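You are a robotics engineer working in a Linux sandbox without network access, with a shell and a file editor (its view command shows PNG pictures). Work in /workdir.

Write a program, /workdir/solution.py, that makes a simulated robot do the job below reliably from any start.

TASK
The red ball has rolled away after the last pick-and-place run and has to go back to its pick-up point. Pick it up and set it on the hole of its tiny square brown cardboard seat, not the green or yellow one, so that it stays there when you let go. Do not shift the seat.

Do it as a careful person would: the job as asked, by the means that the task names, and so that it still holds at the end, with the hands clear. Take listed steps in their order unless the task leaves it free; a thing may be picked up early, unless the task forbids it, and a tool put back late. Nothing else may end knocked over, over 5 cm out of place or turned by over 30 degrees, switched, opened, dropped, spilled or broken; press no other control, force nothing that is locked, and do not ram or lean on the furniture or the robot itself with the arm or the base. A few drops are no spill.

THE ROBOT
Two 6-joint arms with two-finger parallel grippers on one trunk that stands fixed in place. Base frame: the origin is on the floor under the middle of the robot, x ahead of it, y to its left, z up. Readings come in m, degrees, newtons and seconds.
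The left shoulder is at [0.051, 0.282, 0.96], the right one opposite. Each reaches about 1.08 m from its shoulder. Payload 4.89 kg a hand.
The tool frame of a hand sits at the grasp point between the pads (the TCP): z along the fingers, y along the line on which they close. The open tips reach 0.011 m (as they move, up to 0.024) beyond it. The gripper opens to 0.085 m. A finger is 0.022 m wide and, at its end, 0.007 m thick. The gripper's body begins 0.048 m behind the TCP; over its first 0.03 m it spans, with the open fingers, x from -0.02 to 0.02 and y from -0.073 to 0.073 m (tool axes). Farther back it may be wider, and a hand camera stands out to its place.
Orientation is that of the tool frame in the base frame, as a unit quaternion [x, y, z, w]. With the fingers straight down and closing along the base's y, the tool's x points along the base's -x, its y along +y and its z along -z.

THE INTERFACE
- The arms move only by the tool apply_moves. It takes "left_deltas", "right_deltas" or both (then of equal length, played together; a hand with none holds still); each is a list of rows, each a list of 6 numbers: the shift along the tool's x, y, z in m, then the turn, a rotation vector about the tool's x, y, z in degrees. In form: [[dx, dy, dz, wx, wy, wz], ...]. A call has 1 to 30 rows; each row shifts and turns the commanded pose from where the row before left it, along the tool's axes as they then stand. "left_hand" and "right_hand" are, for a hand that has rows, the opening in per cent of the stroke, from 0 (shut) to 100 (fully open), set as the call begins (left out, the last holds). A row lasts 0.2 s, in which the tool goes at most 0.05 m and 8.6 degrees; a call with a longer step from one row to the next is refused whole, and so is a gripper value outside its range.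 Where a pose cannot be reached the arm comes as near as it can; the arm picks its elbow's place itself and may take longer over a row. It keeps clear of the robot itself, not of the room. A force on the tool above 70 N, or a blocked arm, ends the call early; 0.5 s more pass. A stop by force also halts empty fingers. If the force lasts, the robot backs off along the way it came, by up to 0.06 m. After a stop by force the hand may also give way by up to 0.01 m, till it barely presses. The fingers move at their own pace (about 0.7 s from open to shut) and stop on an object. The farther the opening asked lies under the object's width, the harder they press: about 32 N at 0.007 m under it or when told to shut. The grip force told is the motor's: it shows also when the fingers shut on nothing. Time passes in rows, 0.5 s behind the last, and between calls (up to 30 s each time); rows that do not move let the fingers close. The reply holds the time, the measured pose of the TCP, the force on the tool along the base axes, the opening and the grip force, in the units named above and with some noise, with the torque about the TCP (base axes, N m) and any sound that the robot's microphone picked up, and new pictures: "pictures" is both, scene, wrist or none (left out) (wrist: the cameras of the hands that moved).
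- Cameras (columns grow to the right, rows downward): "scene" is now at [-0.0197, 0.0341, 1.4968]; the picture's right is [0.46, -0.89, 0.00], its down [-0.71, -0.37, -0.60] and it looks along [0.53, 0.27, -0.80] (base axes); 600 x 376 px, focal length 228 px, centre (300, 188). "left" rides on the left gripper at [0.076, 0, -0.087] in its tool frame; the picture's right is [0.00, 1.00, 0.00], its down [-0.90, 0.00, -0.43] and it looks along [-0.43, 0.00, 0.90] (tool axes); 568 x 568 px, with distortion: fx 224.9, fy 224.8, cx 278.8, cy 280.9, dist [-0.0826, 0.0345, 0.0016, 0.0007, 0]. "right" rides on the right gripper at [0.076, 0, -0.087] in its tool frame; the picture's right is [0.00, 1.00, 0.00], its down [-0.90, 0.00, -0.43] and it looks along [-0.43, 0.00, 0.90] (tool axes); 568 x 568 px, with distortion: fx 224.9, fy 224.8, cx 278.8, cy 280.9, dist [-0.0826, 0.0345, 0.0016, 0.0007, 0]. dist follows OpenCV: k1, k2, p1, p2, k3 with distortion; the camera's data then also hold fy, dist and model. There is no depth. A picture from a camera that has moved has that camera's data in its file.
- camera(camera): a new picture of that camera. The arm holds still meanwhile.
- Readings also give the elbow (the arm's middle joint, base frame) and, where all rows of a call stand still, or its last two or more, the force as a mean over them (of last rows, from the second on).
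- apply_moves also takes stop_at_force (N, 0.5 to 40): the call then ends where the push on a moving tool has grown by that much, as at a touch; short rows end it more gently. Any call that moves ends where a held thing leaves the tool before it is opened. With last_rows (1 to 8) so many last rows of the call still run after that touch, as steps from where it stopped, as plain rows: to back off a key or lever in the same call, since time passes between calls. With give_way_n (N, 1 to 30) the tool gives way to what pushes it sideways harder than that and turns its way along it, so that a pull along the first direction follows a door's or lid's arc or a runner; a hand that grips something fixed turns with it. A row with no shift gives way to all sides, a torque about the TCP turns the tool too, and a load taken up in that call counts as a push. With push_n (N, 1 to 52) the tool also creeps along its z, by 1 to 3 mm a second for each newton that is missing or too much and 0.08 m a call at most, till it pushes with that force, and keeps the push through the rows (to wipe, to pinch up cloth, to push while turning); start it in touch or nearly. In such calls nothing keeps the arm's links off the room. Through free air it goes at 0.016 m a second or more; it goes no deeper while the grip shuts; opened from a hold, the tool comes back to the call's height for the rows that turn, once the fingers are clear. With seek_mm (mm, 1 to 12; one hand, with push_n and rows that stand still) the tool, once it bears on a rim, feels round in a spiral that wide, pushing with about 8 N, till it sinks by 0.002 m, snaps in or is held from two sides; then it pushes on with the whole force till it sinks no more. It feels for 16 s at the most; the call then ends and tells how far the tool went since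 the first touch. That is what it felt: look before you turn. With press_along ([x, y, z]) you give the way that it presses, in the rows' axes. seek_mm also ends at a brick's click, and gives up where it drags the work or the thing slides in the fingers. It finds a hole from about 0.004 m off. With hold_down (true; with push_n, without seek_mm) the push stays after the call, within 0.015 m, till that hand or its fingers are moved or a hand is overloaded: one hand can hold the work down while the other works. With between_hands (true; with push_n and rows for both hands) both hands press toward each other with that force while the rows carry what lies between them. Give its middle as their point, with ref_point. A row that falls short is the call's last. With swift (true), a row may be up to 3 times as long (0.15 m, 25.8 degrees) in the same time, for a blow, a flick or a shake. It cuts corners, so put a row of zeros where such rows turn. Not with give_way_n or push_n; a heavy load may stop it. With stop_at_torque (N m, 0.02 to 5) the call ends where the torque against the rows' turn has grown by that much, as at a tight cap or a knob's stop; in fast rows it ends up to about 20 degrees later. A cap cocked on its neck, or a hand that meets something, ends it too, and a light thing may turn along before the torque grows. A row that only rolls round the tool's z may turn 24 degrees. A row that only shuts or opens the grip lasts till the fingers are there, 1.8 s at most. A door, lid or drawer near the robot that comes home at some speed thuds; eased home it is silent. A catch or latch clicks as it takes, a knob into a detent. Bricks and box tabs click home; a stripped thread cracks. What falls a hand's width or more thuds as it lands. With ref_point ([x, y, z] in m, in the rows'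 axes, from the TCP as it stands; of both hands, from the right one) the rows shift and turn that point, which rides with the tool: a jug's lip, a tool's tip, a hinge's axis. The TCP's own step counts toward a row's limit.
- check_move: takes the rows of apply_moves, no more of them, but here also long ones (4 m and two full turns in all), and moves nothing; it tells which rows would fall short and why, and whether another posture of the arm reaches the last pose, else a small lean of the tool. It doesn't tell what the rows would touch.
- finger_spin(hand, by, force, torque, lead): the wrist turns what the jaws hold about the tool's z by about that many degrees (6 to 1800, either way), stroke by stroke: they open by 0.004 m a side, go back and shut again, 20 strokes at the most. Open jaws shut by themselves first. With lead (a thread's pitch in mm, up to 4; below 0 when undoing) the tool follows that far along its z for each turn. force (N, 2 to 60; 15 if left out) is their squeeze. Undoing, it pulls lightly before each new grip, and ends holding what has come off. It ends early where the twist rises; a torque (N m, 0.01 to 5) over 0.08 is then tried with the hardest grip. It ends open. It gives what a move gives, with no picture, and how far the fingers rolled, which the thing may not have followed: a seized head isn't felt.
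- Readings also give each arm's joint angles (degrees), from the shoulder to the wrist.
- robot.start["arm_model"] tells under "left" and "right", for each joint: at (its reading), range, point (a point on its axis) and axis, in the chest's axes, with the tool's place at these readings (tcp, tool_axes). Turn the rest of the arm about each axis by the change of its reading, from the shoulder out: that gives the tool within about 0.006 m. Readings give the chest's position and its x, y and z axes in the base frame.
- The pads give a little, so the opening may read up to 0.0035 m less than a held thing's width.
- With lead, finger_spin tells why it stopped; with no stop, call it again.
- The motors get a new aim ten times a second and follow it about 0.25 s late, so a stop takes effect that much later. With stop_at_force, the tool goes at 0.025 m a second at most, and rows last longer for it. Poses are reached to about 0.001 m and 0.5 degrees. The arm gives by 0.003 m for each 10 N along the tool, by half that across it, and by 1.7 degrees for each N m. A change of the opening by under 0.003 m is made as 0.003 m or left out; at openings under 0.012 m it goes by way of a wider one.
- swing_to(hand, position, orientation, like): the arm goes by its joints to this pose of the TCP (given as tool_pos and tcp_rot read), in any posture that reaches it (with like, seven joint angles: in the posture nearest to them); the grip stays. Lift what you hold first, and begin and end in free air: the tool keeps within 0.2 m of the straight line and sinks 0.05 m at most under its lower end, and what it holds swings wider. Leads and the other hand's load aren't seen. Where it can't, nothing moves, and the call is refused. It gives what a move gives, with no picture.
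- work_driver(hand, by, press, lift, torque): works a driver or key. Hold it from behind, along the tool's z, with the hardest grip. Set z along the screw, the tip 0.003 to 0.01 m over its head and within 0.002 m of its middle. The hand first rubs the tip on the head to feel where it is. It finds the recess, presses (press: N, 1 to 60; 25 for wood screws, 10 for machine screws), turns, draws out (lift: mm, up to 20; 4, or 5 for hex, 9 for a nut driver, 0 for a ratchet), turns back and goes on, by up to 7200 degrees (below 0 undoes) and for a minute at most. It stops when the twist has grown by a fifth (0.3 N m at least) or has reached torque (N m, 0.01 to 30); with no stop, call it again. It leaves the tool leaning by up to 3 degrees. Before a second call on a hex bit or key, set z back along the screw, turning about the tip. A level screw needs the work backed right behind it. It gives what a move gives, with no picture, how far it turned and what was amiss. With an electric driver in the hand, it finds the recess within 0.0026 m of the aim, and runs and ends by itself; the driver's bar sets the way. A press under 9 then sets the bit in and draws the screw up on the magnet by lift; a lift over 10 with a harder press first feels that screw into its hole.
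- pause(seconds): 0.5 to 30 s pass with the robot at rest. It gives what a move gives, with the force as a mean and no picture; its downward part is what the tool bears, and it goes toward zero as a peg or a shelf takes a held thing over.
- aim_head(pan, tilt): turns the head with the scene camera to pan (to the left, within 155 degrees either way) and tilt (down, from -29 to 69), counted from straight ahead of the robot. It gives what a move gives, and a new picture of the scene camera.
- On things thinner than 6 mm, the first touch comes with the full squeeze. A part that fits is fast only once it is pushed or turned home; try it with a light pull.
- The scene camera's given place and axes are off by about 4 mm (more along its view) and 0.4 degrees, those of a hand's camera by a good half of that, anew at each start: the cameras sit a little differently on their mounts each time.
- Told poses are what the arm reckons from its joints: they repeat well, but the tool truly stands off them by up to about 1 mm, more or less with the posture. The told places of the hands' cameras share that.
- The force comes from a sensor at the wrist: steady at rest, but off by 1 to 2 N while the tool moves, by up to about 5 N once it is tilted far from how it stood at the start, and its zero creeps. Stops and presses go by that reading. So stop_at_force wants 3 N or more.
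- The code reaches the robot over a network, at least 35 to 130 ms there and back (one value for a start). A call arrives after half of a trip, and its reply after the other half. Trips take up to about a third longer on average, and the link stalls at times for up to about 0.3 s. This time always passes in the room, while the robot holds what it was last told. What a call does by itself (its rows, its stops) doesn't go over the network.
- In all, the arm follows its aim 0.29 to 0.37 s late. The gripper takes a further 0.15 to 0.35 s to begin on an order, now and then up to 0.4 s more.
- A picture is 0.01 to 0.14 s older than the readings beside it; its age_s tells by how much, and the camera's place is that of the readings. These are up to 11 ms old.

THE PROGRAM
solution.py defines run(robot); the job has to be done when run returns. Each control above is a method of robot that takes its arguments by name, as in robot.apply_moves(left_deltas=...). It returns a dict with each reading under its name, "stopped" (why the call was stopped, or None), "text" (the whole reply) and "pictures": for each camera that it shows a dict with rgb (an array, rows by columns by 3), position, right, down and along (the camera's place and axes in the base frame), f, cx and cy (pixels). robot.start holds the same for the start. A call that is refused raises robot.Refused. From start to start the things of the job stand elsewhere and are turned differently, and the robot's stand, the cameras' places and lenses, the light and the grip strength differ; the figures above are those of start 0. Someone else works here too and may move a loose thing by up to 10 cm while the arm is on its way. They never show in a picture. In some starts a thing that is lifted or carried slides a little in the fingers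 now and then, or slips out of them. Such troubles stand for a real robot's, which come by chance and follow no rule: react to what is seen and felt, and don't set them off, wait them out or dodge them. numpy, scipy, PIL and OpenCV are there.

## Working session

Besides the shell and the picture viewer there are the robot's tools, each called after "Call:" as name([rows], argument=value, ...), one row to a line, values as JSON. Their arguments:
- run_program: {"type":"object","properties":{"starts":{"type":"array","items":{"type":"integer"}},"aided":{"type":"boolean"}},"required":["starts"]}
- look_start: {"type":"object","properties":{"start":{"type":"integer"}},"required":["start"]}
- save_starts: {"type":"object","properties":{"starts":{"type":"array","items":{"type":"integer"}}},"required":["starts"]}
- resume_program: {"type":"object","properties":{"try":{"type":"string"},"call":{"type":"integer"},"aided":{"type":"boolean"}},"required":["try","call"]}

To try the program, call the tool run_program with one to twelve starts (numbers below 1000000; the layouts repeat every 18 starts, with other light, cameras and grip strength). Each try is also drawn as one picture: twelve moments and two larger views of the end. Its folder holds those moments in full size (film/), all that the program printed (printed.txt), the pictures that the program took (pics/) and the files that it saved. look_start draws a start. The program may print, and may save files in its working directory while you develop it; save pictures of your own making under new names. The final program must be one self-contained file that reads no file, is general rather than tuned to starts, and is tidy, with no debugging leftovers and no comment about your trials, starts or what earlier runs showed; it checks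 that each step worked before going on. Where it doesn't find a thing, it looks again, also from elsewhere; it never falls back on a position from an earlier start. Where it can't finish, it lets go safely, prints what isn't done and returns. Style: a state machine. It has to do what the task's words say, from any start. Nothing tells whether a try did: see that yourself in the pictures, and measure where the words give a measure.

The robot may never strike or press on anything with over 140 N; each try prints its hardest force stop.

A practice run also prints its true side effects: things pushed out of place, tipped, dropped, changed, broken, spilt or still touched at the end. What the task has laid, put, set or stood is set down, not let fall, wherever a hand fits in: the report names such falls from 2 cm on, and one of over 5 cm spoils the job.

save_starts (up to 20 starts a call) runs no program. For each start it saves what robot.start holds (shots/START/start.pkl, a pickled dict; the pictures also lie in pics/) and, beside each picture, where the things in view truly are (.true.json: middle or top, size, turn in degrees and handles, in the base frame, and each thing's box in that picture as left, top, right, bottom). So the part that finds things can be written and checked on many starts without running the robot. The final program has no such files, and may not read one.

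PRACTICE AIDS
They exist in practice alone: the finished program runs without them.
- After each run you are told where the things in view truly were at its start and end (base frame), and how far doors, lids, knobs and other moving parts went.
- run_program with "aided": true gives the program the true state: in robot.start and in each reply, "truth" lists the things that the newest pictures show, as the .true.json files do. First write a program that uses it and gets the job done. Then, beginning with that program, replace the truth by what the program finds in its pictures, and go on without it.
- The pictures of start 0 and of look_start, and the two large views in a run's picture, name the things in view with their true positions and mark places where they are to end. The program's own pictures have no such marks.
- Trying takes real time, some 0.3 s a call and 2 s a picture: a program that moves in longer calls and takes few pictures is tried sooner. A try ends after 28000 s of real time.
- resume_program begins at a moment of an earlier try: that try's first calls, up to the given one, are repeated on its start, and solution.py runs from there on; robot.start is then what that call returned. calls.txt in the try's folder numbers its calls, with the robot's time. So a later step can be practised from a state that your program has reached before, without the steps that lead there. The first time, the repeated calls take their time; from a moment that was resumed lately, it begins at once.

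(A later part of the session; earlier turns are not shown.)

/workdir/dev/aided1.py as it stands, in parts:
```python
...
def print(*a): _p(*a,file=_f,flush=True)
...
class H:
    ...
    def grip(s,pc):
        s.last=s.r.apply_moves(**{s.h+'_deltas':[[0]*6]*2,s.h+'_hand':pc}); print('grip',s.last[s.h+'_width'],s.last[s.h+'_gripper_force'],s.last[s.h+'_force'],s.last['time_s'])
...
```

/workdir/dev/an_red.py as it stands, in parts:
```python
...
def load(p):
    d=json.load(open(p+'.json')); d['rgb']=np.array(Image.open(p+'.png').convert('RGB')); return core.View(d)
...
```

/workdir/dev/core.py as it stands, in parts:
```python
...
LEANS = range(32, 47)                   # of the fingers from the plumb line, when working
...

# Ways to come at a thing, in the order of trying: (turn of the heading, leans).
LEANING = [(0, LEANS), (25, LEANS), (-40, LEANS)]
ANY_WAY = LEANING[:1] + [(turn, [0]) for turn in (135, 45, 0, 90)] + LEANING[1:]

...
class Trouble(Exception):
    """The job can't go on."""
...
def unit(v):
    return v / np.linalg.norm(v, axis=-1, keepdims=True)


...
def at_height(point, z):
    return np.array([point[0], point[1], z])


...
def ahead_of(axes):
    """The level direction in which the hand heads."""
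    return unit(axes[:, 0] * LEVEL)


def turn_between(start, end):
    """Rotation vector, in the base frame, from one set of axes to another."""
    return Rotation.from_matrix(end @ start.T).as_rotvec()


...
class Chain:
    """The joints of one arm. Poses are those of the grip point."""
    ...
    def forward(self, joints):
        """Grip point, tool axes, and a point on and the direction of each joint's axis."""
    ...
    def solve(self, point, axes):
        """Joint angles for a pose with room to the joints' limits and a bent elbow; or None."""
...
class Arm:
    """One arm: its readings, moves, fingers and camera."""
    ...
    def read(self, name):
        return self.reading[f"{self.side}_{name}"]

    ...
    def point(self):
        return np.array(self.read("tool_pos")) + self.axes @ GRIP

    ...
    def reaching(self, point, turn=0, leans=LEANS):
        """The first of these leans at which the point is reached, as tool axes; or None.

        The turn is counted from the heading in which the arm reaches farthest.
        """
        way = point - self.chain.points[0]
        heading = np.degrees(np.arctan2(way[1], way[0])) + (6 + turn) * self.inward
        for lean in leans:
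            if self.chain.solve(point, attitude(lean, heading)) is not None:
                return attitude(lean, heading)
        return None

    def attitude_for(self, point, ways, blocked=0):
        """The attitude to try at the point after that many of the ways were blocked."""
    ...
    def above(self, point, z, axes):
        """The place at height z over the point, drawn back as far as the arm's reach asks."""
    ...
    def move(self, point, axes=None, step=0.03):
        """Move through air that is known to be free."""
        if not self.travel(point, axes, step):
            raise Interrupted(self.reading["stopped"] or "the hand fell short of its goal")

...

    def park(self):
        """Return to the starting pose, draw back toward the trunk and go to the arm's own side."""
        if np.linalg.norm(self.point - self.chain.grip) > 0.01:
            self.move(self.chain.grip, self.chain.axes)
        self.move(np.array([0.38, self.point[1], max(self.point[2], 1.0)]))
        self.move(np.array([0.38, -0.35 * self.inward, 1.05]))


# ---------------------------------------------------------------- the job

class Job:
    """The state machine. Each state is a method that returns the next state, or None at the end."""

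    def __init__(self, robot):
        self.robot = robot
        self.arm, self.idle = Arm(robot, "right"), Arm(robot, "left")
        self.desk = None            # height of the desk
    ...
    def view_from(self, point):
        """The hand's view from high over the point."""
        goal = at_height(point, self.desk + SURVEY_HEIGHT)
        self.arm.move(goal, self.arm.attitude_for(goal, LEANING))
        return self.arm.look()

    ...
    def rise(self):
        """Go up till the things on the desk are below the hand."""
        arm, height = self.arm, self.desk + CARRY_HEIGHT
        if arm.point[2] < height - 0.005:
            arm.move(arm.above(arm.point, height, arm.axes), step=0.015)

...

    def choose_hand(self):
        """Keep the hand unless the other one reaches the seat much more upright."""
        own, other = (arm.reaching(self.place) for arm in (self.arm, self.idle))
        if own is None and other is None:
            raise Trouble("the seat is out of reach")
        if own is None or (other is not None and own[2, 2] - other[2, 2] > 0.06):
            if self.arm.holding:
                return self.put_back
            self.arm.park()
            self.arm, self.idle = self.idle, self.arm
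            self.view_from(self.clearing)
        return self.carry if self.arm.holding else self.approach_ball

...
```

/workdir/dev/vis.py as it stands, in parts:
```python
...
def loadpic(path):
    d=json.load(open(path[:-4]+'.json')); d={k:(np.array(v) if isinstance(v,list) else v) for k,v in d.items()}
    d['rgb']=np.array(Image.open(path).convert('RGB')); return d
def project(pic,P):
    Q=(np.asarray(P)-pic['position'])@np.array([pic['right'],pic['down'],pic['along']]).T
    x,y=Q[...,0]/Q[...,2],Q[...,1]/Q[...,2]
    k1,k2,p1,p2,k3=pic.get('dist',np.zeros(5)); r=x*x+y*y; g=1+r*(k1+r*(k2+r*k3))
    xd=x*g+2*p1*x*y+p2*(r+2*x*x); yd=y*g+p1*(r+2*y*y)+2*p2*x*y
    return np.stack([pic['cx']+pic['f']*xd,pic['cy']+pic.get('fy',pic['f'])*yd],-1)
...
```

View /tmp/v.png

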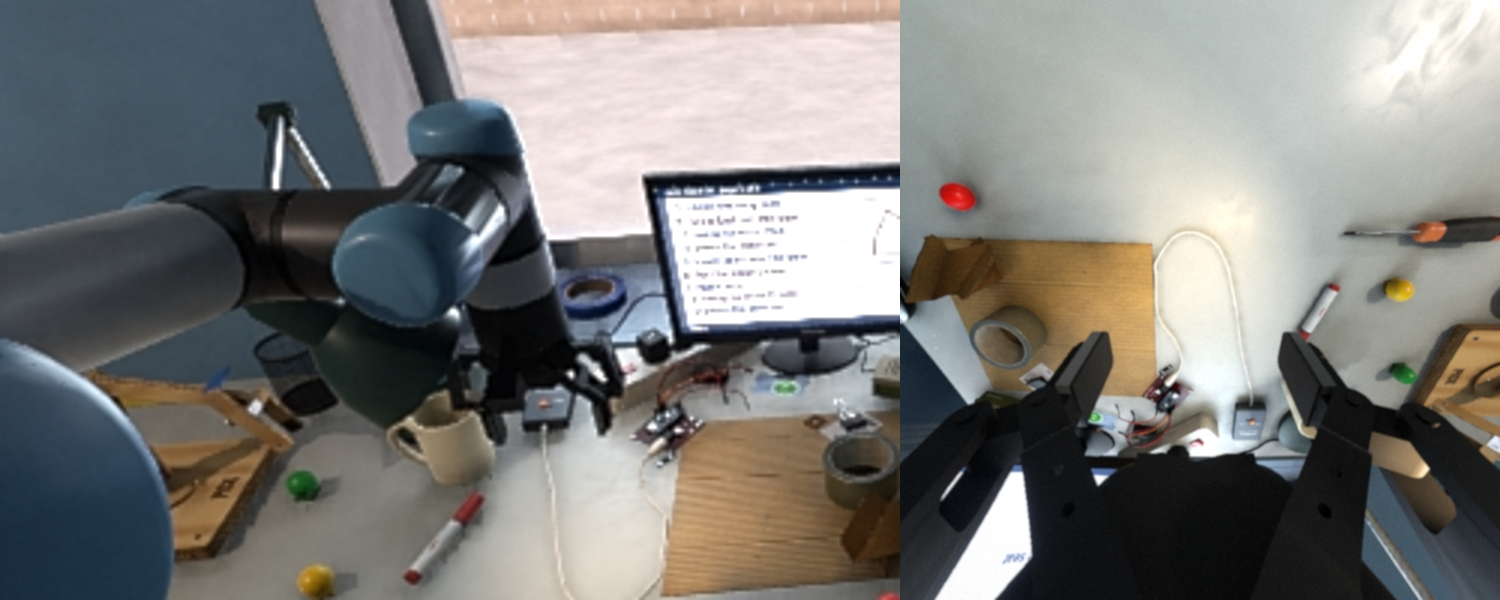

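```bash
cd /workdir && cat > dev/lamp.py <<'E'
import sys,json,pickle,glob; sys.path.insert(0,'dev')
import numpy as np, cv2, vis, core
def shade_centre(s):
    for n in ('scene','left','right'):
        for t in json.load(open(f'shots/{s%18}/pics/000_{n}.true.json'))['things']:
            if t['name']=='brown ball seat' and 'top' in t: return np.array(t['top'])+[-0.29,0.39,0.37]
AX=core.unit(np.array([0.015,-0.037,-0.05]))
PROFILE=[(-0.075,0.0),(-0.075,0.028),(-0.03,0.032),(0.0,0.055),(0.035,0.07),(0.066,0.076)]
def rings(c,n=36,dense=False):
    a=core.unit(np.cross(AX,[0,0,1.])); b=np.cross(AX,a); t=np.linspace(0,2*np.pi,n)
    P=np.array(PROFILE)
    if dense:
        u=np.linspace(0,len(P)-1,25); P=np.c_[np.interp(u,range(len(P)),P[:,0]),np.interp(u,range(len(P)),P[:,1])]
    return [c+AX*h+r*(np.outer(np.cos(t),a)+np.outer(np.sin(t),b)) for h,r in P]
if __name__=='__main__':
    ims=[]
    cands=[(209,p) for p in sorted(glob.glob('runs/011_start209/pics/*scene.png'))[5:]]+[(s,f'shots/{s}/pics/000_scene.png') for s in (302,200,20,304,308)]
    for s,p in cands:
        pic=vis.loadpic(p); c=shade_centre(s); q=vis.project(pic,c).astype(int); S=3
        if not (45<q[0]<555 and 45<q[1]<330): continue
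        im=cv2.resize(pic['rgb'][q[1]-45:q[1]+45,q[0]-45:q[0]+45],None,fx=S,fy=S,interpolation=cv2.INTER_CUBIC)
        im=np.clip(255*(im/255.)**0.6,0,255).astype(np.uint8)
        for r in rings(c)[1::2]: cv2.polylines(im,[((vis.project(pic,r)-q+45.5)*S).astype(np.int32)],False,(255,255,0),1)
        ims.append(im)
    ims=ims[:10]+[ims[0]*0]*(10-len(ims))
    cv2.imwrite('/tmp/v.png',np.vstack([np.hstack(ims[:5]),np.hstack(ims[5:])])[...,::-1])
E
python dev/lamp.py; python - <<'E'
import pickle,sys; sys.path.insert(0,'/workdir/dev')
import numpy as np, core
np.set_printoptions(precision=3,suppress=True)
st=pickle.load(open('/workdir/shots/302/start.pkl','rb'))
ch=core.Chain(st,'left'); g,ax,pts,piv=ch.forward(ch.home); print(g); print(np.c_[pts,piv]); print(st['left_elbow'],st['left_tool_pos'])
E
```

```text
[0.687 0.21  0.987]
[[ 0.06   0.42   0.96   0.     0.    -1.   ]
 [ 0.044  0.283  0.96   0.12   0.993  0.   ]
 [ 0.226  0.393  1.35   0.12   0.993  0.   ]
 [ 0.601  0.348  1.244 -0.12  -0.993  0.   ]
 [ 0.586  0.222  1.244  0.993 -0.12   0.   ]
 [ 0.685  0.21   1.144  0.     0.     1.   ]]
[0.2261, 0.393, 1.3499] [0.6854, 0.2094, 1.0018]
```

View /tmp/v.png

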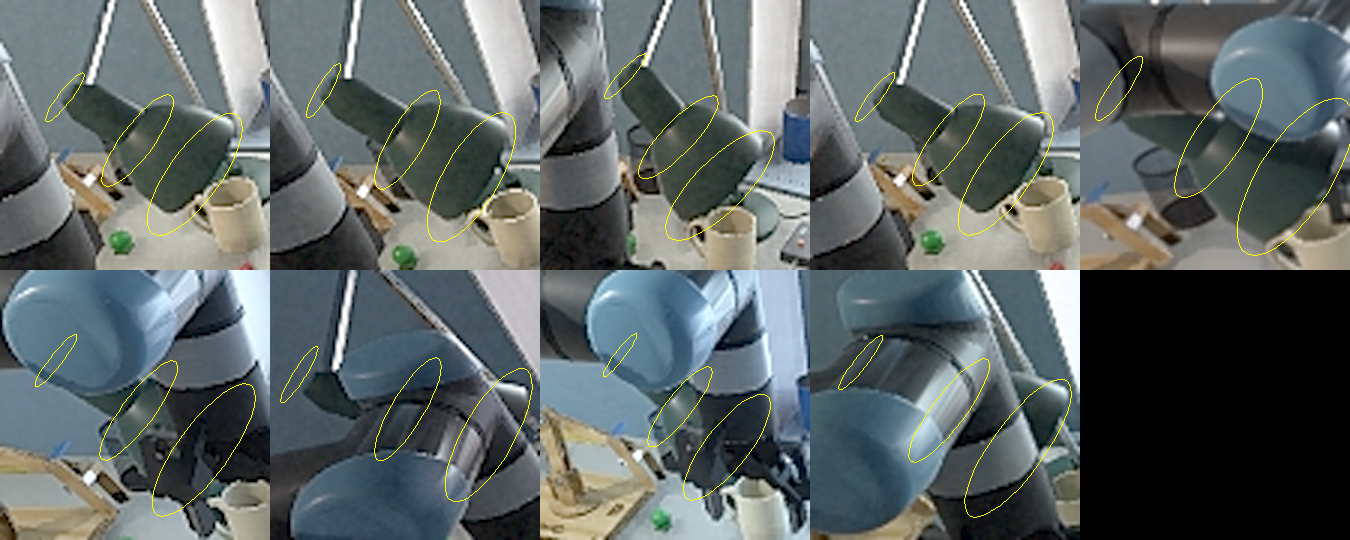

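```bash
cd /workdir && cat > dev/clear.py <<'E'
import sys,pickle; sys.path.insert(0,'dev')
import numpy as np, core, lamp
lamp.PROFILE[:]=[(-0.075,0.0),(-0.075,0.02),(-0.025,0.024),(-0.015,0.042),(0.005,0.054),(0.03,0.06),(0.056,0.064)]
def lamp_points(seat):
    c=np.array([seat[0],seat[1],0.757])+[-0.29,0.39,0.37]
    P=np.vstack(lamp.rings(c,28,True))
    tube=np.linspace(c+[-0.015,0.037,0.06],c+[0.324,0.144,0.083],30)
    return np.vstack([P,tube])
def seg(P,a,b,r):
    t=np.clip((P-a)@(b-a)/((b-a)@(b-a)),0,1); return np.linalg.norm(P-a-t[:,None]*(b-a),axis=1).min()-r
def cyl(P,a,b,r):
    L=np.linalg.norm(b-a); u=(b-a)/L; h=(P-a)@u; rad=np.linalg.norm(P-a-h[:,None]*u,axis=1)-r; e=np.maximum(-h,h-L)
    return (np.hypot(np.maximum(rad,0),np.maximum(e,0))+np.minimum(np.maximum(rad,e),0)).min()
def box(Q,lo,hi):
    d=np.maximum(np.array(lo)-Q,Q-np.array(hi)); return (np.linalg.norm(np.maximum(d,0),axis=1)+np.minimum(d.max(1),0)).min()
def clearance(ch,j,P,half=0.073):
    g,ax,p,v=ch.forward(j); tcp=g-ax@core.GRIP; Q=(P-tcp)@ax
    u=core.unit(p[4]-p[3]); w2=p[4]+v[4]*((p[5]-p[4])@v[4]); s=core.unit(w2-p[4])
    d=dict(fore=seg(P,p[2],p[3],0.045),w1=cyl(P,p[3]-0.055*u,p[3]+0.07*u,0.042),w2=cyl(P,p[4]-0.06*s,p[4]+0.06*s,0.042),
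           w3=cyl(P,w2-0.06*ax[:,2],tcp-0.09*ax[:,2],0.042),knuckle=box(Q,[-.02,-half,-0.10],[.02,half,-0.035]),
           finger=box(Q,[-.011,-half+0.015,-0.04],[.011,half-0.015,0.015]),cam=box(Q,[0.03,-.025,-0.13],[.10,.025,-0.07]))
    k=min(d,key=d.get); return d[k],k
def ik(ch,p,ax,j):
    ch.home0=ch.home
    j=j.copy()
    for _ in range(30):
        now,na,pts,piv=ch.forward(j); e=np.r_[p-now,0.1*core.turn_between(na,ax)]
        if np.linalg.norm(e)<2e-4: break
        J=np.r_[np.cross(piv,now-pts).T,0.1*piv.T]; j+=np.linalg.solve(J.T@J+1e-5*np.eye(6),J.T@e)
    return j
def path(ch,j,ax,way,P,step=0.015):
    out=[]
    for a,b in zip(way,way[1:]):
        for p in np.linspace(a,b,int(np.linalg.norm(b-a)/step)+2)[1:]:
            j=ik(ch,p,ax,j); out.append(clearance(ch,j,P))
            if out[-1][0]>0.12: return min(out)
    return min(out)
def ways(g):
    def fin(w): return w+[np.array([0.38,w[-1][1],max(w[-1][2],1.0)]),np.array([0.38,0.35,1.05])]
    return dict(old=fin([g]),in6=fin([g,g+[0,-0.06,0]]),in6b2=fin([g,g+[-0.02,-0.06,0]]),in8b3=fin([g,g+[-0.03,-0.08,0]]),in6b2u1=fin([g,g+[-0.02,-0.06,0.01]]),in6b4=fin([g,g+[-0.04,-0.06,0]]))
if __name__=='__main__':
    for s in (302,32,104,200,306,20,304,308,109,307,9,207):
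        st=pickle.load(open(f'shots/{s}/start.pkl','rb')); ch=core.Chain(st,'left'); seat=lamp.shade_centre(s)-[-0.29,0.39,0.37]; P=lamp_points(seat)
        print(s,(ch.grip-seat)[:2].round(2),round(ch.grip[2],2),'start %.3f %s'%clearance(ch,ch.home,P),' '.join('%s %.3f %s|'%(k,*path(ch,ch.home,ch.axes,w,P)) for k,w in ways(ch.grip).items() if k in('old','in6','in6b2')))
    rng=np.random.default_rng(0); R={}; n=0
    while n<120:
        seat=np.array([rng.choice([0.866,0.916,0.966,1.016]),rng.choice([-0.094,-0.044,0.006,0.056])]); P=lamp_points(seat)
        g=np.array([rng.uniform(0.46,0.76),seat[1]+rng.uniform(0.15,0.33),rng.uniform(0.945,1.06)])
        j=ik(ch,g,ch.axes,ch.home); c0=clearance(ch,j,P)[0]
        if not 0.004<c0<0.04: continue
        n+=1
        for k,w in ways(g).items(): R.setdefault(k,[]).append((path(ch,j,ch.axes,w,P),c0,(g-[*seat,0]).round(2)))
    for k,r in R.items():
        print(k,'hits',sum(x[0][0]<0 for x in r),'closer by >5mm',sum(x[0][0]<x[1]-0.005 for x in r),[(round(float(x[0][0]),3),x[0][1],x[2].tolist()) for x in sorted(r,key=lambda x:x[0][0])[:3]])
E
time python dev/clear.py
```

```text
302 [-0.28  0.25] 0.99 start 0.010 w3 old -0.003 knuckle| in6 0.012 knuckle| in6b2 0.009 knuckle|
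32 [-0.33  0.18] 1.03 start 0.053 knuckle old 0.057 knuckle| in6 0.065 knuckle| in6b2 0.066 knuckle|
104 [-0.38  0.23] 1.02 start 0.032 knuckle old 0.045 knuckle| in6 0.040 knuckle| in6b2 0.043 knuckle|
200 [-0.39  0.27] 1.05 start 0.037 knuckle old 0.051 knuckle| in6 0.041 knuckle| in6b2 0.044 knuckle|
306 [-0.37  0.25] 1.05 start 0.021 knuckle old 0.034 knuckle| in6 0.026 knuckle| in6b2 0.029 knuckle|
20 [-0.42  0.28] 0.95 start 0.060 w3 old 0.073 w3| in6 0.066 w3| in6b2 0.070 w3|
304 [-0.37  0.28] 1.04 start 0.010 knuckle old 0.024 knuckle| in6 0.012 knuckle| in6b2 0.016 knuckle|
308 [-0.46  0.28] 1.0 start 0.099 w3 old 0.112 w3| in6 0.103 w3| in6b2 0.107 w3|
109 [-0.41  0.3 ] 1.04 start 0.054 knuckle old 0.068 knuckle| in6 0.055 knuckle| in6b2 0.059 knuckle|
307 [-0.4   0.26] 1.05 start 0.042 knuckle old 0.055 knuckle| in6 0.046 knuckle| in6b2 0.050 knuckle|
9 [-0.33  0.26] 0.96 start 0.007 knuckle old 0.003 knuckle| in6 0.013 knuckle| in6b2 0.012 knuckle|
207 [-0.41  0.21] 1.04 start 0.068 knuckle old 0.079 knuckle| in6 0.075 knuckle| in6b2 0.078 knuckle|
old hits 21 closer by >5mm 33 [(-0.02, 'knuckle', [-0.19, 0.28, 1.05]), (-0.02, 'knuckle', [-0.13, 0.26, 1.03]), (-0.019, 'knuckle', [-0.17, 0.26, 1.05])]
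in6 hits 1 closer by >5mm 1 [(-0.0, 'w1', [-0.28, 0.26, 0.96]), (0.001, 'w1', [-0.26, 0.25, 0.98]), (0.004, 'w1', [-0.26, 0.25, 0.98])]
in6b2 hits 0 closer by >5mm 0 [(0.004, 'w1', [-0.26, 0.25, 0.98]), (0.006, 'w1', [-0.28, 0.26, 0.96]), (0.007, 'w1', [-0.18, 0.19, 0.95])]
in8b3 hits 0 closer by >5mm 0 [(0.005, 'w1', [-0.26, 0.25, 0.98]), (0.007, 'w1', [-0.28, 0.26, 0.96]), (0.007, 'w1', [-0.18, 0.19, 0.95])]
in6b2u1 hits 0 closer by >5mm 0 [(0.007, 'w1', [-0.26, 0.25, 0.98]), (0.008, 'w1', [-0.28, 0.26, 0.96]), (0.009, 'w1', [-0.18, 0.19, 0.95])]
in6b4 hits 0 closer by >5mm 0 [(0.007, 'w1', [-0.17, 0.27, 0.98]), (0.007, 'w1', [-0.17, 0.28, 0.99]), (0.007, 'w1', [-0.26, 0.25, 0.98])]
real	0m21.525s
user	0m21.550s
sys	0m0.169s
```

```bash
cd /workdir && python - <<'E'
s=open('/workdir/dev/core.py').read()
i=s.index('    def park(self):'); j=s.index('# ---------------------------------------------------------------- the job')
s=s[:i]+'''    def park(self):
        """Draw back toward the trunk, fingers down, and go to the arm's own side.

        The hand may begin close to tall things at its outer side, so it steps away from them first.
        """
        rest = np.array([0.38, -0.35 * self.inward, 1.05])
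        if np.linalg.norm(self.point - rest) < 0.01:
            return
        if np.linalg.norm(self.point - self.chain.grip) < 0.01:
            self.move(self.point + [-0.025, 0.06 * self.inward, 0.01], step=0.015)
        aside = max(-self.inward * self.point[1], 0.05)
        self.move(np.array([rest[0], -self.inward * aside, max(self.point[2], 1.0)]), self.chain.axes)
        self.move(rest)


'''+s[j:]
open('/workdir/dev/core.py','w').write(s)
E
cat > dev/fake.py <<'E'
import sys,pickle,json; sys.path.insert(0,'dev')
import numpy as np, core, lamp, clear
from scipy.spatial.transform import Rotation as Rot
class Fake:
    class Refused(Exception): pass
    def __init__(s,st,seat):
        s.start=dict(st); s.start.setdefault('stopped',None); s.r=dict(s.start); s.P=clear.lamp_points(seat)
        s.ch={k:core.Chain(st,k) for k in('left','right')}; s.j={k:c.home.copy() for k,c in s.ch.items()}; s.low={}; s.tag=''
    def apply_moves(s,**k):
        side='left' if 'left_deltas' in k else 'right'; ch=s.ch[side]
        p=np.array(s.r[side+'_tool_pos']); ax=Rot.from_quat(s.r[side+'_tcp_rot']).as_matrix()
        for row in k[side+'_deltas']:
            assert np.linalg.norm(row[:3])<=0.05 and np.linalg.norm(row[3:])<=8.6,row
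            p=p+ax@row[:3]; ax=ax@Rot.from_rotvec(row[3:],degrees=True).as_matrix()
            s.j[side]=clear.ik(ch,p+ax@core.GRIP,ax,s.j[side])
            c=clear.clearance(ch,s.j[side],s.P); key=s.tag
            if ((s.j[side]<ch.limits[:,0])|(s.j[side]>ch.limits[:,1])).any(): c=(-9,'LIMIT')
            s.low[key]=min(s.low.get(key,(9,)),(c[0],side[0]+':'+c[1]))
        s.r=dict(s.r); s.r[side+'_tool_pos']=p; s.r[side+'_tcp_rot']=Rot.from_matrix(ax).as_quat()
        a=np.zeros(7); a[ch.used]=np.degrees(s.j[side]); s.r[side+'_joint angles']=a
        return s.r
core.Arm.look=lambda s:None
for n in range(18):
    st=pickle.load(open(f'shots/{n}/start.pkl','rb')); seat=lamp.shade_centre(n)-[-0.29,0.39,0.37]
    ball=np.array([t for m in('scene','left','right') for t in json.load(open(f'shots/{n}/pics/000_{m}.true.json'))['things'] if t['name']=='red ball'][0]['centre'])
    R=Fake(st,seat); J=core.Job(R); J.ball=J.clearing=ball; J.desk=0.75; J.seat=seat
    R.tag='park'; J.idle.park()
    def survey(pairs):
        for a,i in pairs:
            for sh in(0,0.08): J.view_from(ball+[a,(i+sh)*J.arm.inward,0])
    R.tag='survey'; survey([(0.03,-0.03)])
    R.tag='choose'; J.choose_hand(); arm=J.arm
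    R.tag='pick'; ax=arm.attitude_for(ball,core.ANY_WAY); arm.move(arm.above(ball,0.87,ax),ax); arm.move(ball,ax); J.rise()
    R.tag='place'; ax=arm.attitude_for(J.place,core.LEANING); arm.move(core.at_height(seat-0.08*core.ahead_of(ax),0.87),ax)
    for a in(-.02,.02): arm.move(seat-0.055*core.ahead_of(ax)+a*ax[:,1]+0.075*core.UP,ax)
    arm.move(J.place,ax); J.rise()
    R.tag='verify'; J.view_from(seat-0.15*core.unit((seat-ball)*core.LEVEL))
    R.tag='look'
    for sh in(0.7,0.35,0,-0.25): J.view_from(ball+sh*(seat-ball))
    R.tag='survey2'; survey([(0.03,-0.03),(0.13,0.0),(-0.08,0.05),(0.05,0.06)])
    for b in (1,2):
        R.tag=f'seat{b}'; ax=arm.attitude_for(J.place,core.LEANING,b); arm.move(core.at_height(seat-0.08*core.ahead_of(ax),0.87),ax); arm.move(J.place,ax); J.rise()
    R.tag='repark'; arm.park()
    print(n,arm.side[0],' '.join(f'{k} {v[0]*100:.0f}'+(f'({v[1]})' if v[0]<0.05 else '') for k,v in R.low.items()))
E
time python dev/fake.py
```

```text
0 r park 5(l:knuckle) survey 27 pick 29 place 34 verify 31 look 31 survey2 19 seat1 20 seat2 25 repark 27
1 r park 5 survey 17 pick 19 place 26 verify 27 look 22 survey2 9 seat1 12 seat2 22 repark 25
2 l park 18 survey 22 choose 13 pick 13 place 3(l:fore) verify 4(l:w1) look 4(l:w1) survey2 6 seat1 -3(l:fore) seat2 2(l:fore) repark 11
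3 r park 18 survey 27 pick 29 place 34 verify 30 look 30 survey2 18 seat1 20 seat2 35 repark 24
4 r park 3(l:knuckle) survey 27 pick 29 place 34 verify 30 look 30 survey2 18 seat1 19 seat2 23 repark 26
5 r park 1(l:knuckle) survey 18 pick 20 place 26 verify 27 look 23 survey2 9 seat1 11 seat2 24 repark 27
6 r park 5 survey 25 pick 27 place 32 verify 30 look 29 survey2 16 seat1 17 seat2 24 repark 27
7 l park 4(l:knuckle) survey 23 choose 13 pick 13 place 3(l:fore) verify 4(l:w1) look 4(l:w1) survey2 6 seat1 -3(l:fore) seat2 2(l:fore) repark 11
8 r park 3(l:knuckle) survey 28 pick 30 place 34 verify 31 look 31 survey2 19 seat1 20 seat2 26 repark 28
9 r park 1(l:knuckle) survey 29 pick 31 place 35 verify 31 look 31 survey2 20 seat1 22 seat2 22 repark 25
10 r park 11 survey 31 pick 32 place 35 verify 31 look 31 survey2 21 seat1 22 seat2 22 repark 25
11 r park 9 survey 23 pick 24 place 30 verify 29 look 27 survey2 14 seat1 15 seat2 23 repark 26
12 r park 3(l:knuckle) survey 26 pick 27 place 32 verify 30 look 29 survey2 17 seat1 18 seat2 26 repark 28
13 r park 10 survey 20 pick 22 place 28 verify 27 look 25 survey2 11 seat1 12 seat2 22 repark 25
14 r park 10 survey 27 pick 29 place 34 verify 30 look 30 survey2 18 seat1 20 seat2 22 repark 25
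15 r park 5(l:knuckle) survey 29 pick 30 place 34 verify 31 look 31 survey2 19 seat1 20 seat2 23 repark 26
16 r park 11 survey 24 pick 26 place 31 verify 29 look 28 survey2 15 seat1 16 seat2 24 repark 26
17 r park 7 survey 25 pick 27 place 32 verify 30 look 28 survey2 16 seat1 17 seat2 24 repark 26
real	0m14.846s
user	0m14.810s
sys	0m0.152s
```

```bash
cd /workdir && python - <<'E'
s=open('/workdir/dev/core.py').read()
i=s.index('    def choose_hand(self):'); j=s.index('            if self.arm.holding:\n                return self.put_back')
s=s[:i]+'''    def choose_hand(self):
        """Keep the hand unless only the other one reaches the seat."""
        if self.arm.reaching(self.place) is None:
            if self.idle.reaching(self.place) is None:
                raise Trouble("the seat is out of reach")
'''+s[j:]
open('/workdir/dev/core.py','w').write(s)
import sys,pickle; sys.path.insert(0,'dev')
import numpy as np, core, lamp
class R: pass
for n in (0,2,3,7,16):
    R.start=pickle.load(open(f'shots/{n}/start.pkl','rb')); seat=lamp.shade_centre(n)-[-0.29,0.39,0.37]; out=[]
    for side in('right','left'):
        for d in ([0,0,0],[0.004,0.002,0.005]):
            a=core.Arm(R,side).reaching(seat+core.SEATED*core.UP+d); out.append(None if a is None else round(np.degrees(np.arccos(-a[2,2]))))
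    print(n,seat,out)
E
sed -n '/def choose_hand/,/def approach_ball/p' dev/core.py; python dev/fake.py | sed -n '3,4p;8p'
```

```text
0 [0.916 0.056 0.757] [32, 32, 32, 32]
2 [1.016 0.056 0.757] [45, None, 32, 32]
3 [ 1.066 -0.094  0.757] [39, 41, None, None]
7 [1.016 0.056 0.757] [45, None, 32, 32]
16 [0.966 0.056 0.757] [32, 32, 32, 32]
    def choose_hand(self):
        """Keep the hand unless only the other one reaches the seat."""
        if self.arm.reaching(self.place) is None:
            if self.idle.reaching(self.place) is None:
                raise Trouble("the seat is out of reach")
            if self.arm.holding:
                return self.put_back
            self.arm.park()
            self.arm, self.idle = self.idle, self.arm
            self.view_from(self.clearing)
        return self.carry if self.arm.holding else self.approach_ball

    def approach_ball(self):
2 r park 18 survey 22 pick 24 place 30 verify 29 look 27 survey2 13 seat1 15 seat2 36 repark 29
3 r park 18 survey 27 pick 29 place 34 verify 30 look 30 survey2 18 seat1 20 seat2 35 repark 24
7 r park 4(l:knuckle) survey 23 pick 24 place 30 verify 29 look 27 survey2 14 seat1 16 seat2 36 repark 29
```

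```bash
cd /workdir && cat > /tmp/i.py <<'E'
import sys,pickle; sys.path.insert(0,'dev')
import numpy as np, core, lamp, clear
class R: start=pickle.load(open('shots/2/start.pkl','rb'))
A={s:core.Arm(R,s) for s in('right','left')}
lean=lambda a: None if a is None else round(np.degrees(np.arccos(-a[2,2])))
def cl(seat,turn,leans=core.LEANS):
    arm=A['left']; pl=seat+core.SEATED*core.UP; ax=arm.reaching(pl,turn,leans)
    if ax is None: return None
    P=clear.lamp_points(seat); j=arm.chain.solve(pl,ax); out=[]
    ah=core.ahead_of(ax)
    for p in [pl,seat-0.055*ah+0.02*ax[:,1]+[0,0,.075],seat-0.055*ah-0.02*ax[:,1]+[0,0,.075],arm.above(pl,0.87,ax)]+[core.at_height(seat-d*ah,0.87) for d in(0.08,0.14,0.2)]:
        j=clear.ik(arm.chain,p,ax,j); out.append(clear.clearance(arm.chain,j,P)[0])
    return lean(ax),round(min(out)*100,1)
for x in(0.966,1.016,1.066):
    for y in(-0.044,0.006,0.056,0.106):
        seat=np.array([x,y,0.757]); print(x,y,'R',lean(A['right'].reaching(seat+core.SEATED*core.UP)),'L',[cl(seat,t) for t in(0,-8,-16,-24)])
seat=np.array([1.016,0.056,0.757]); print([cl(seat,0,[l]) for l in range(26,48,3)])
E
python /tmp/i.py | sed 's/np.float64//g; s/((\([-0-9.]*\)))/\1/g'
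```

```text
0.966 -0.044 R 32 L [(32, (-2.1)), None, None, (32, (3.7))]
0.966 0.006 R 32 L [(32, (-0.7)), None, None, (32, (5.3))]
0.966 0.056 R 32 L [(32, (-0.0)), None, None, (32, (7.0))]
0.966 0.106 R 35 L [(32, (2.1)), None, None, (32, (8.9))]
1.016 -0.044 R 32 L [(42, (0.8)), None, None, None]
1.016 0.006 R 35 L [(33, (-0.1)), None, None, (36, (7.4))]
1.016 0.056 R 45 L [(32, (0.6)), None, None, (32, (8.2))]
1.016 0.106 R None L [(32, (2.4)), None, None, (32, (9.9))]
1.066 -0.044 R None L [None, None, None, None]
1.066 0.006 R None L [None, None, None, None]
1.066 0.056 R None L [(46, (5.1)), None, None, None]
1.066 0.106 R None L [(38, (3.9)), None, None, (42, (12.9))]
[None, (29, (-0.2)), (32, (0.6)), (35, (1.6)), (38, (2.5)), (41, (3.5)), (44, (4.0)), (47, (4.4))]
```

```bash
cd /workdir && python - <<'E'
s=open('/workdir/dev/core.py').read()
def rep(a,b):
    global s
    assert s.count(a)==1,(s.count(a),a)
    s=s.replace(a,b)
rep('''        """Keep the hand unless only the other one reaches the seat."""
        if self.arm.reaching(self.place) is None:
            if self.idle.reaching(self.place) is None:
                raise Trouble("the seat is out of reach")
''','''        """Keep the hand unless the other one reaches the seat much more upright."""
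        own, other = (arm.reaching(self.place) for arm in (self.arm, self.idle))
        if own is None and other is None:
            raise Trouble("the seat is out of reach")
        if own is None or (other is not None and own[2, 2] - other[2, 2] > 0.06):
''')
rep('''LEANING = [(0, LEANS), (25, LEANS), (-40, LEANS)]
''','''LEANING = [(0, LEANS), (-28, LEANS), (25, LEANS)]
''')
rep('''# Ways to come at a thing''','''# Degrees by which a hand heads further inward than the line from its shoulder. That of the right
# gives the longest reach; that of the left keeps the forearm in, away from the desk lamp.
HEADING = {"right": 6, "left": -20}

# Ways to come at a thing''')
rep('''        """The first of these leans at which the point is reached, as tool axes; or None.

        The turn is counted from the heading in which the arm reaches farthest.
        """
''','''        """The first of these leans at which the point is reached, as tool axes; or None."""
''')
rep("(6 + turn) * self.inward","(HEADING[self.side] + turn) * self.inward")
open('/workdir/dev/core.py','w').write(s)
E
python dev/fake.py | sed -n '1,4p;8p'; cat > /tmp/j.py <<'E'
exec(open('/tmp/i.py').read().split("for x in")[0])
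arm=A['left']
for p in ([1.016,0.056,0.773],[1.016,0.056,0.778],[1.02,0.05,0.78],[1.016,0.106,0.773],[1.066,0.106,0.773],[0.667,0.047,0.766],[0.667,0.047,0.95],[0.57,0.047,0.766],[0.667,0.147,0.766],[0.667,-0.05,0.766],[0.866,0.05,0.95],[0.58,0.05,0.95]):
    p=np.array(p); ax=arm.reaching(p); j=None if ax is None else arm.chain.solve(p,ax)
    print(p,lean(ax),None if j is None else (np.degrees(j).round(),round(clear.clearance(arm.chain,j,clear.lamp_points([1.016,0.056]))[0],3)))
E
python /tmp/j.py
```

```text
0 r park 5(l:knuckle) survey 27 pick 29 place 34 verify 31 look 31 survey2 19 seat1 18 seat2 31 repark 29
1 r park 5 survey 17 pick 19 place 26 verify 27 look 22 survey2 9 seat1 9 seat2 29 repark 24
2 l park 18 survey 22 choose 16 pick 17 place 9 verify 9 look 9 survey2 11 seat1 3(l:fore) seat2 5 repark 9
3 r park 18 survey 27 pick 29 place 34 verify 30 look 30 survey2 18 seat1 20 seat2 35 repark 24
7 l park 4(l:knuckle) survey 23 choose 16 pick 17 place 9 verify 9 look 9 survey2 12 seat1 3(l:fore) seat2 5 repark 9
[1.016 0.056 0.773] 32 (array([  15.,   81.,   22.,  134.,   98., -168.]), np.float64(0.125))
[1.016 0.056 0.778] 32 (array([  15.,   80.,   22.,  134.,   98., -168.]), np.float64(0.122))
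[1.02 0.05 0.78] 32 (array([  15.,   83.,   17.,  131.,   98., -168.]), np.float64(0.129))
[1.016 0.106 0.773] 32 (array([  12.,   76.,   32.,  139.,   97., -168.]), np.float64(0.093))
[1.066 0.106 0.773] 43 (array([  13.,   88.,   15.,  144.,  100., -169.]), np.float64(0.135))
[0.667 0.047 0.766] 32 (array([  23.,   43.,  107.,  181.,   96., -170.]), np.float64(0.214))
[0.667 0.047 0.95 ] 32 (array([  23.,   24.,  103.,  158.,   96., -170.]), np.float64(0.171))
[0.57  0.047 0.766] 32 (array([  26.,   38.,  121.,  190.,   95., -172.]), np.float64(0.268))
[0.667 0.147 0.766] 32 (array([  15.,   40.,  115.,  186.,   96., -171.]), np.float64(0.196))
[ 0.667 -0.05   0.766] 32 (array([  30.,   47.,   97.,  175.,   96., -170.]), np.float64(0.257))
[0.866 0.05  0.95 ] 32 (array([  18.,   45.,   67.,  143.,   97., -169.]), np.float64(0.1))
[0.58 0.05 0.95] 32 (array([  25.,   15.,  115.,  162.,   95., -171.]), np.float64(0.227))
```

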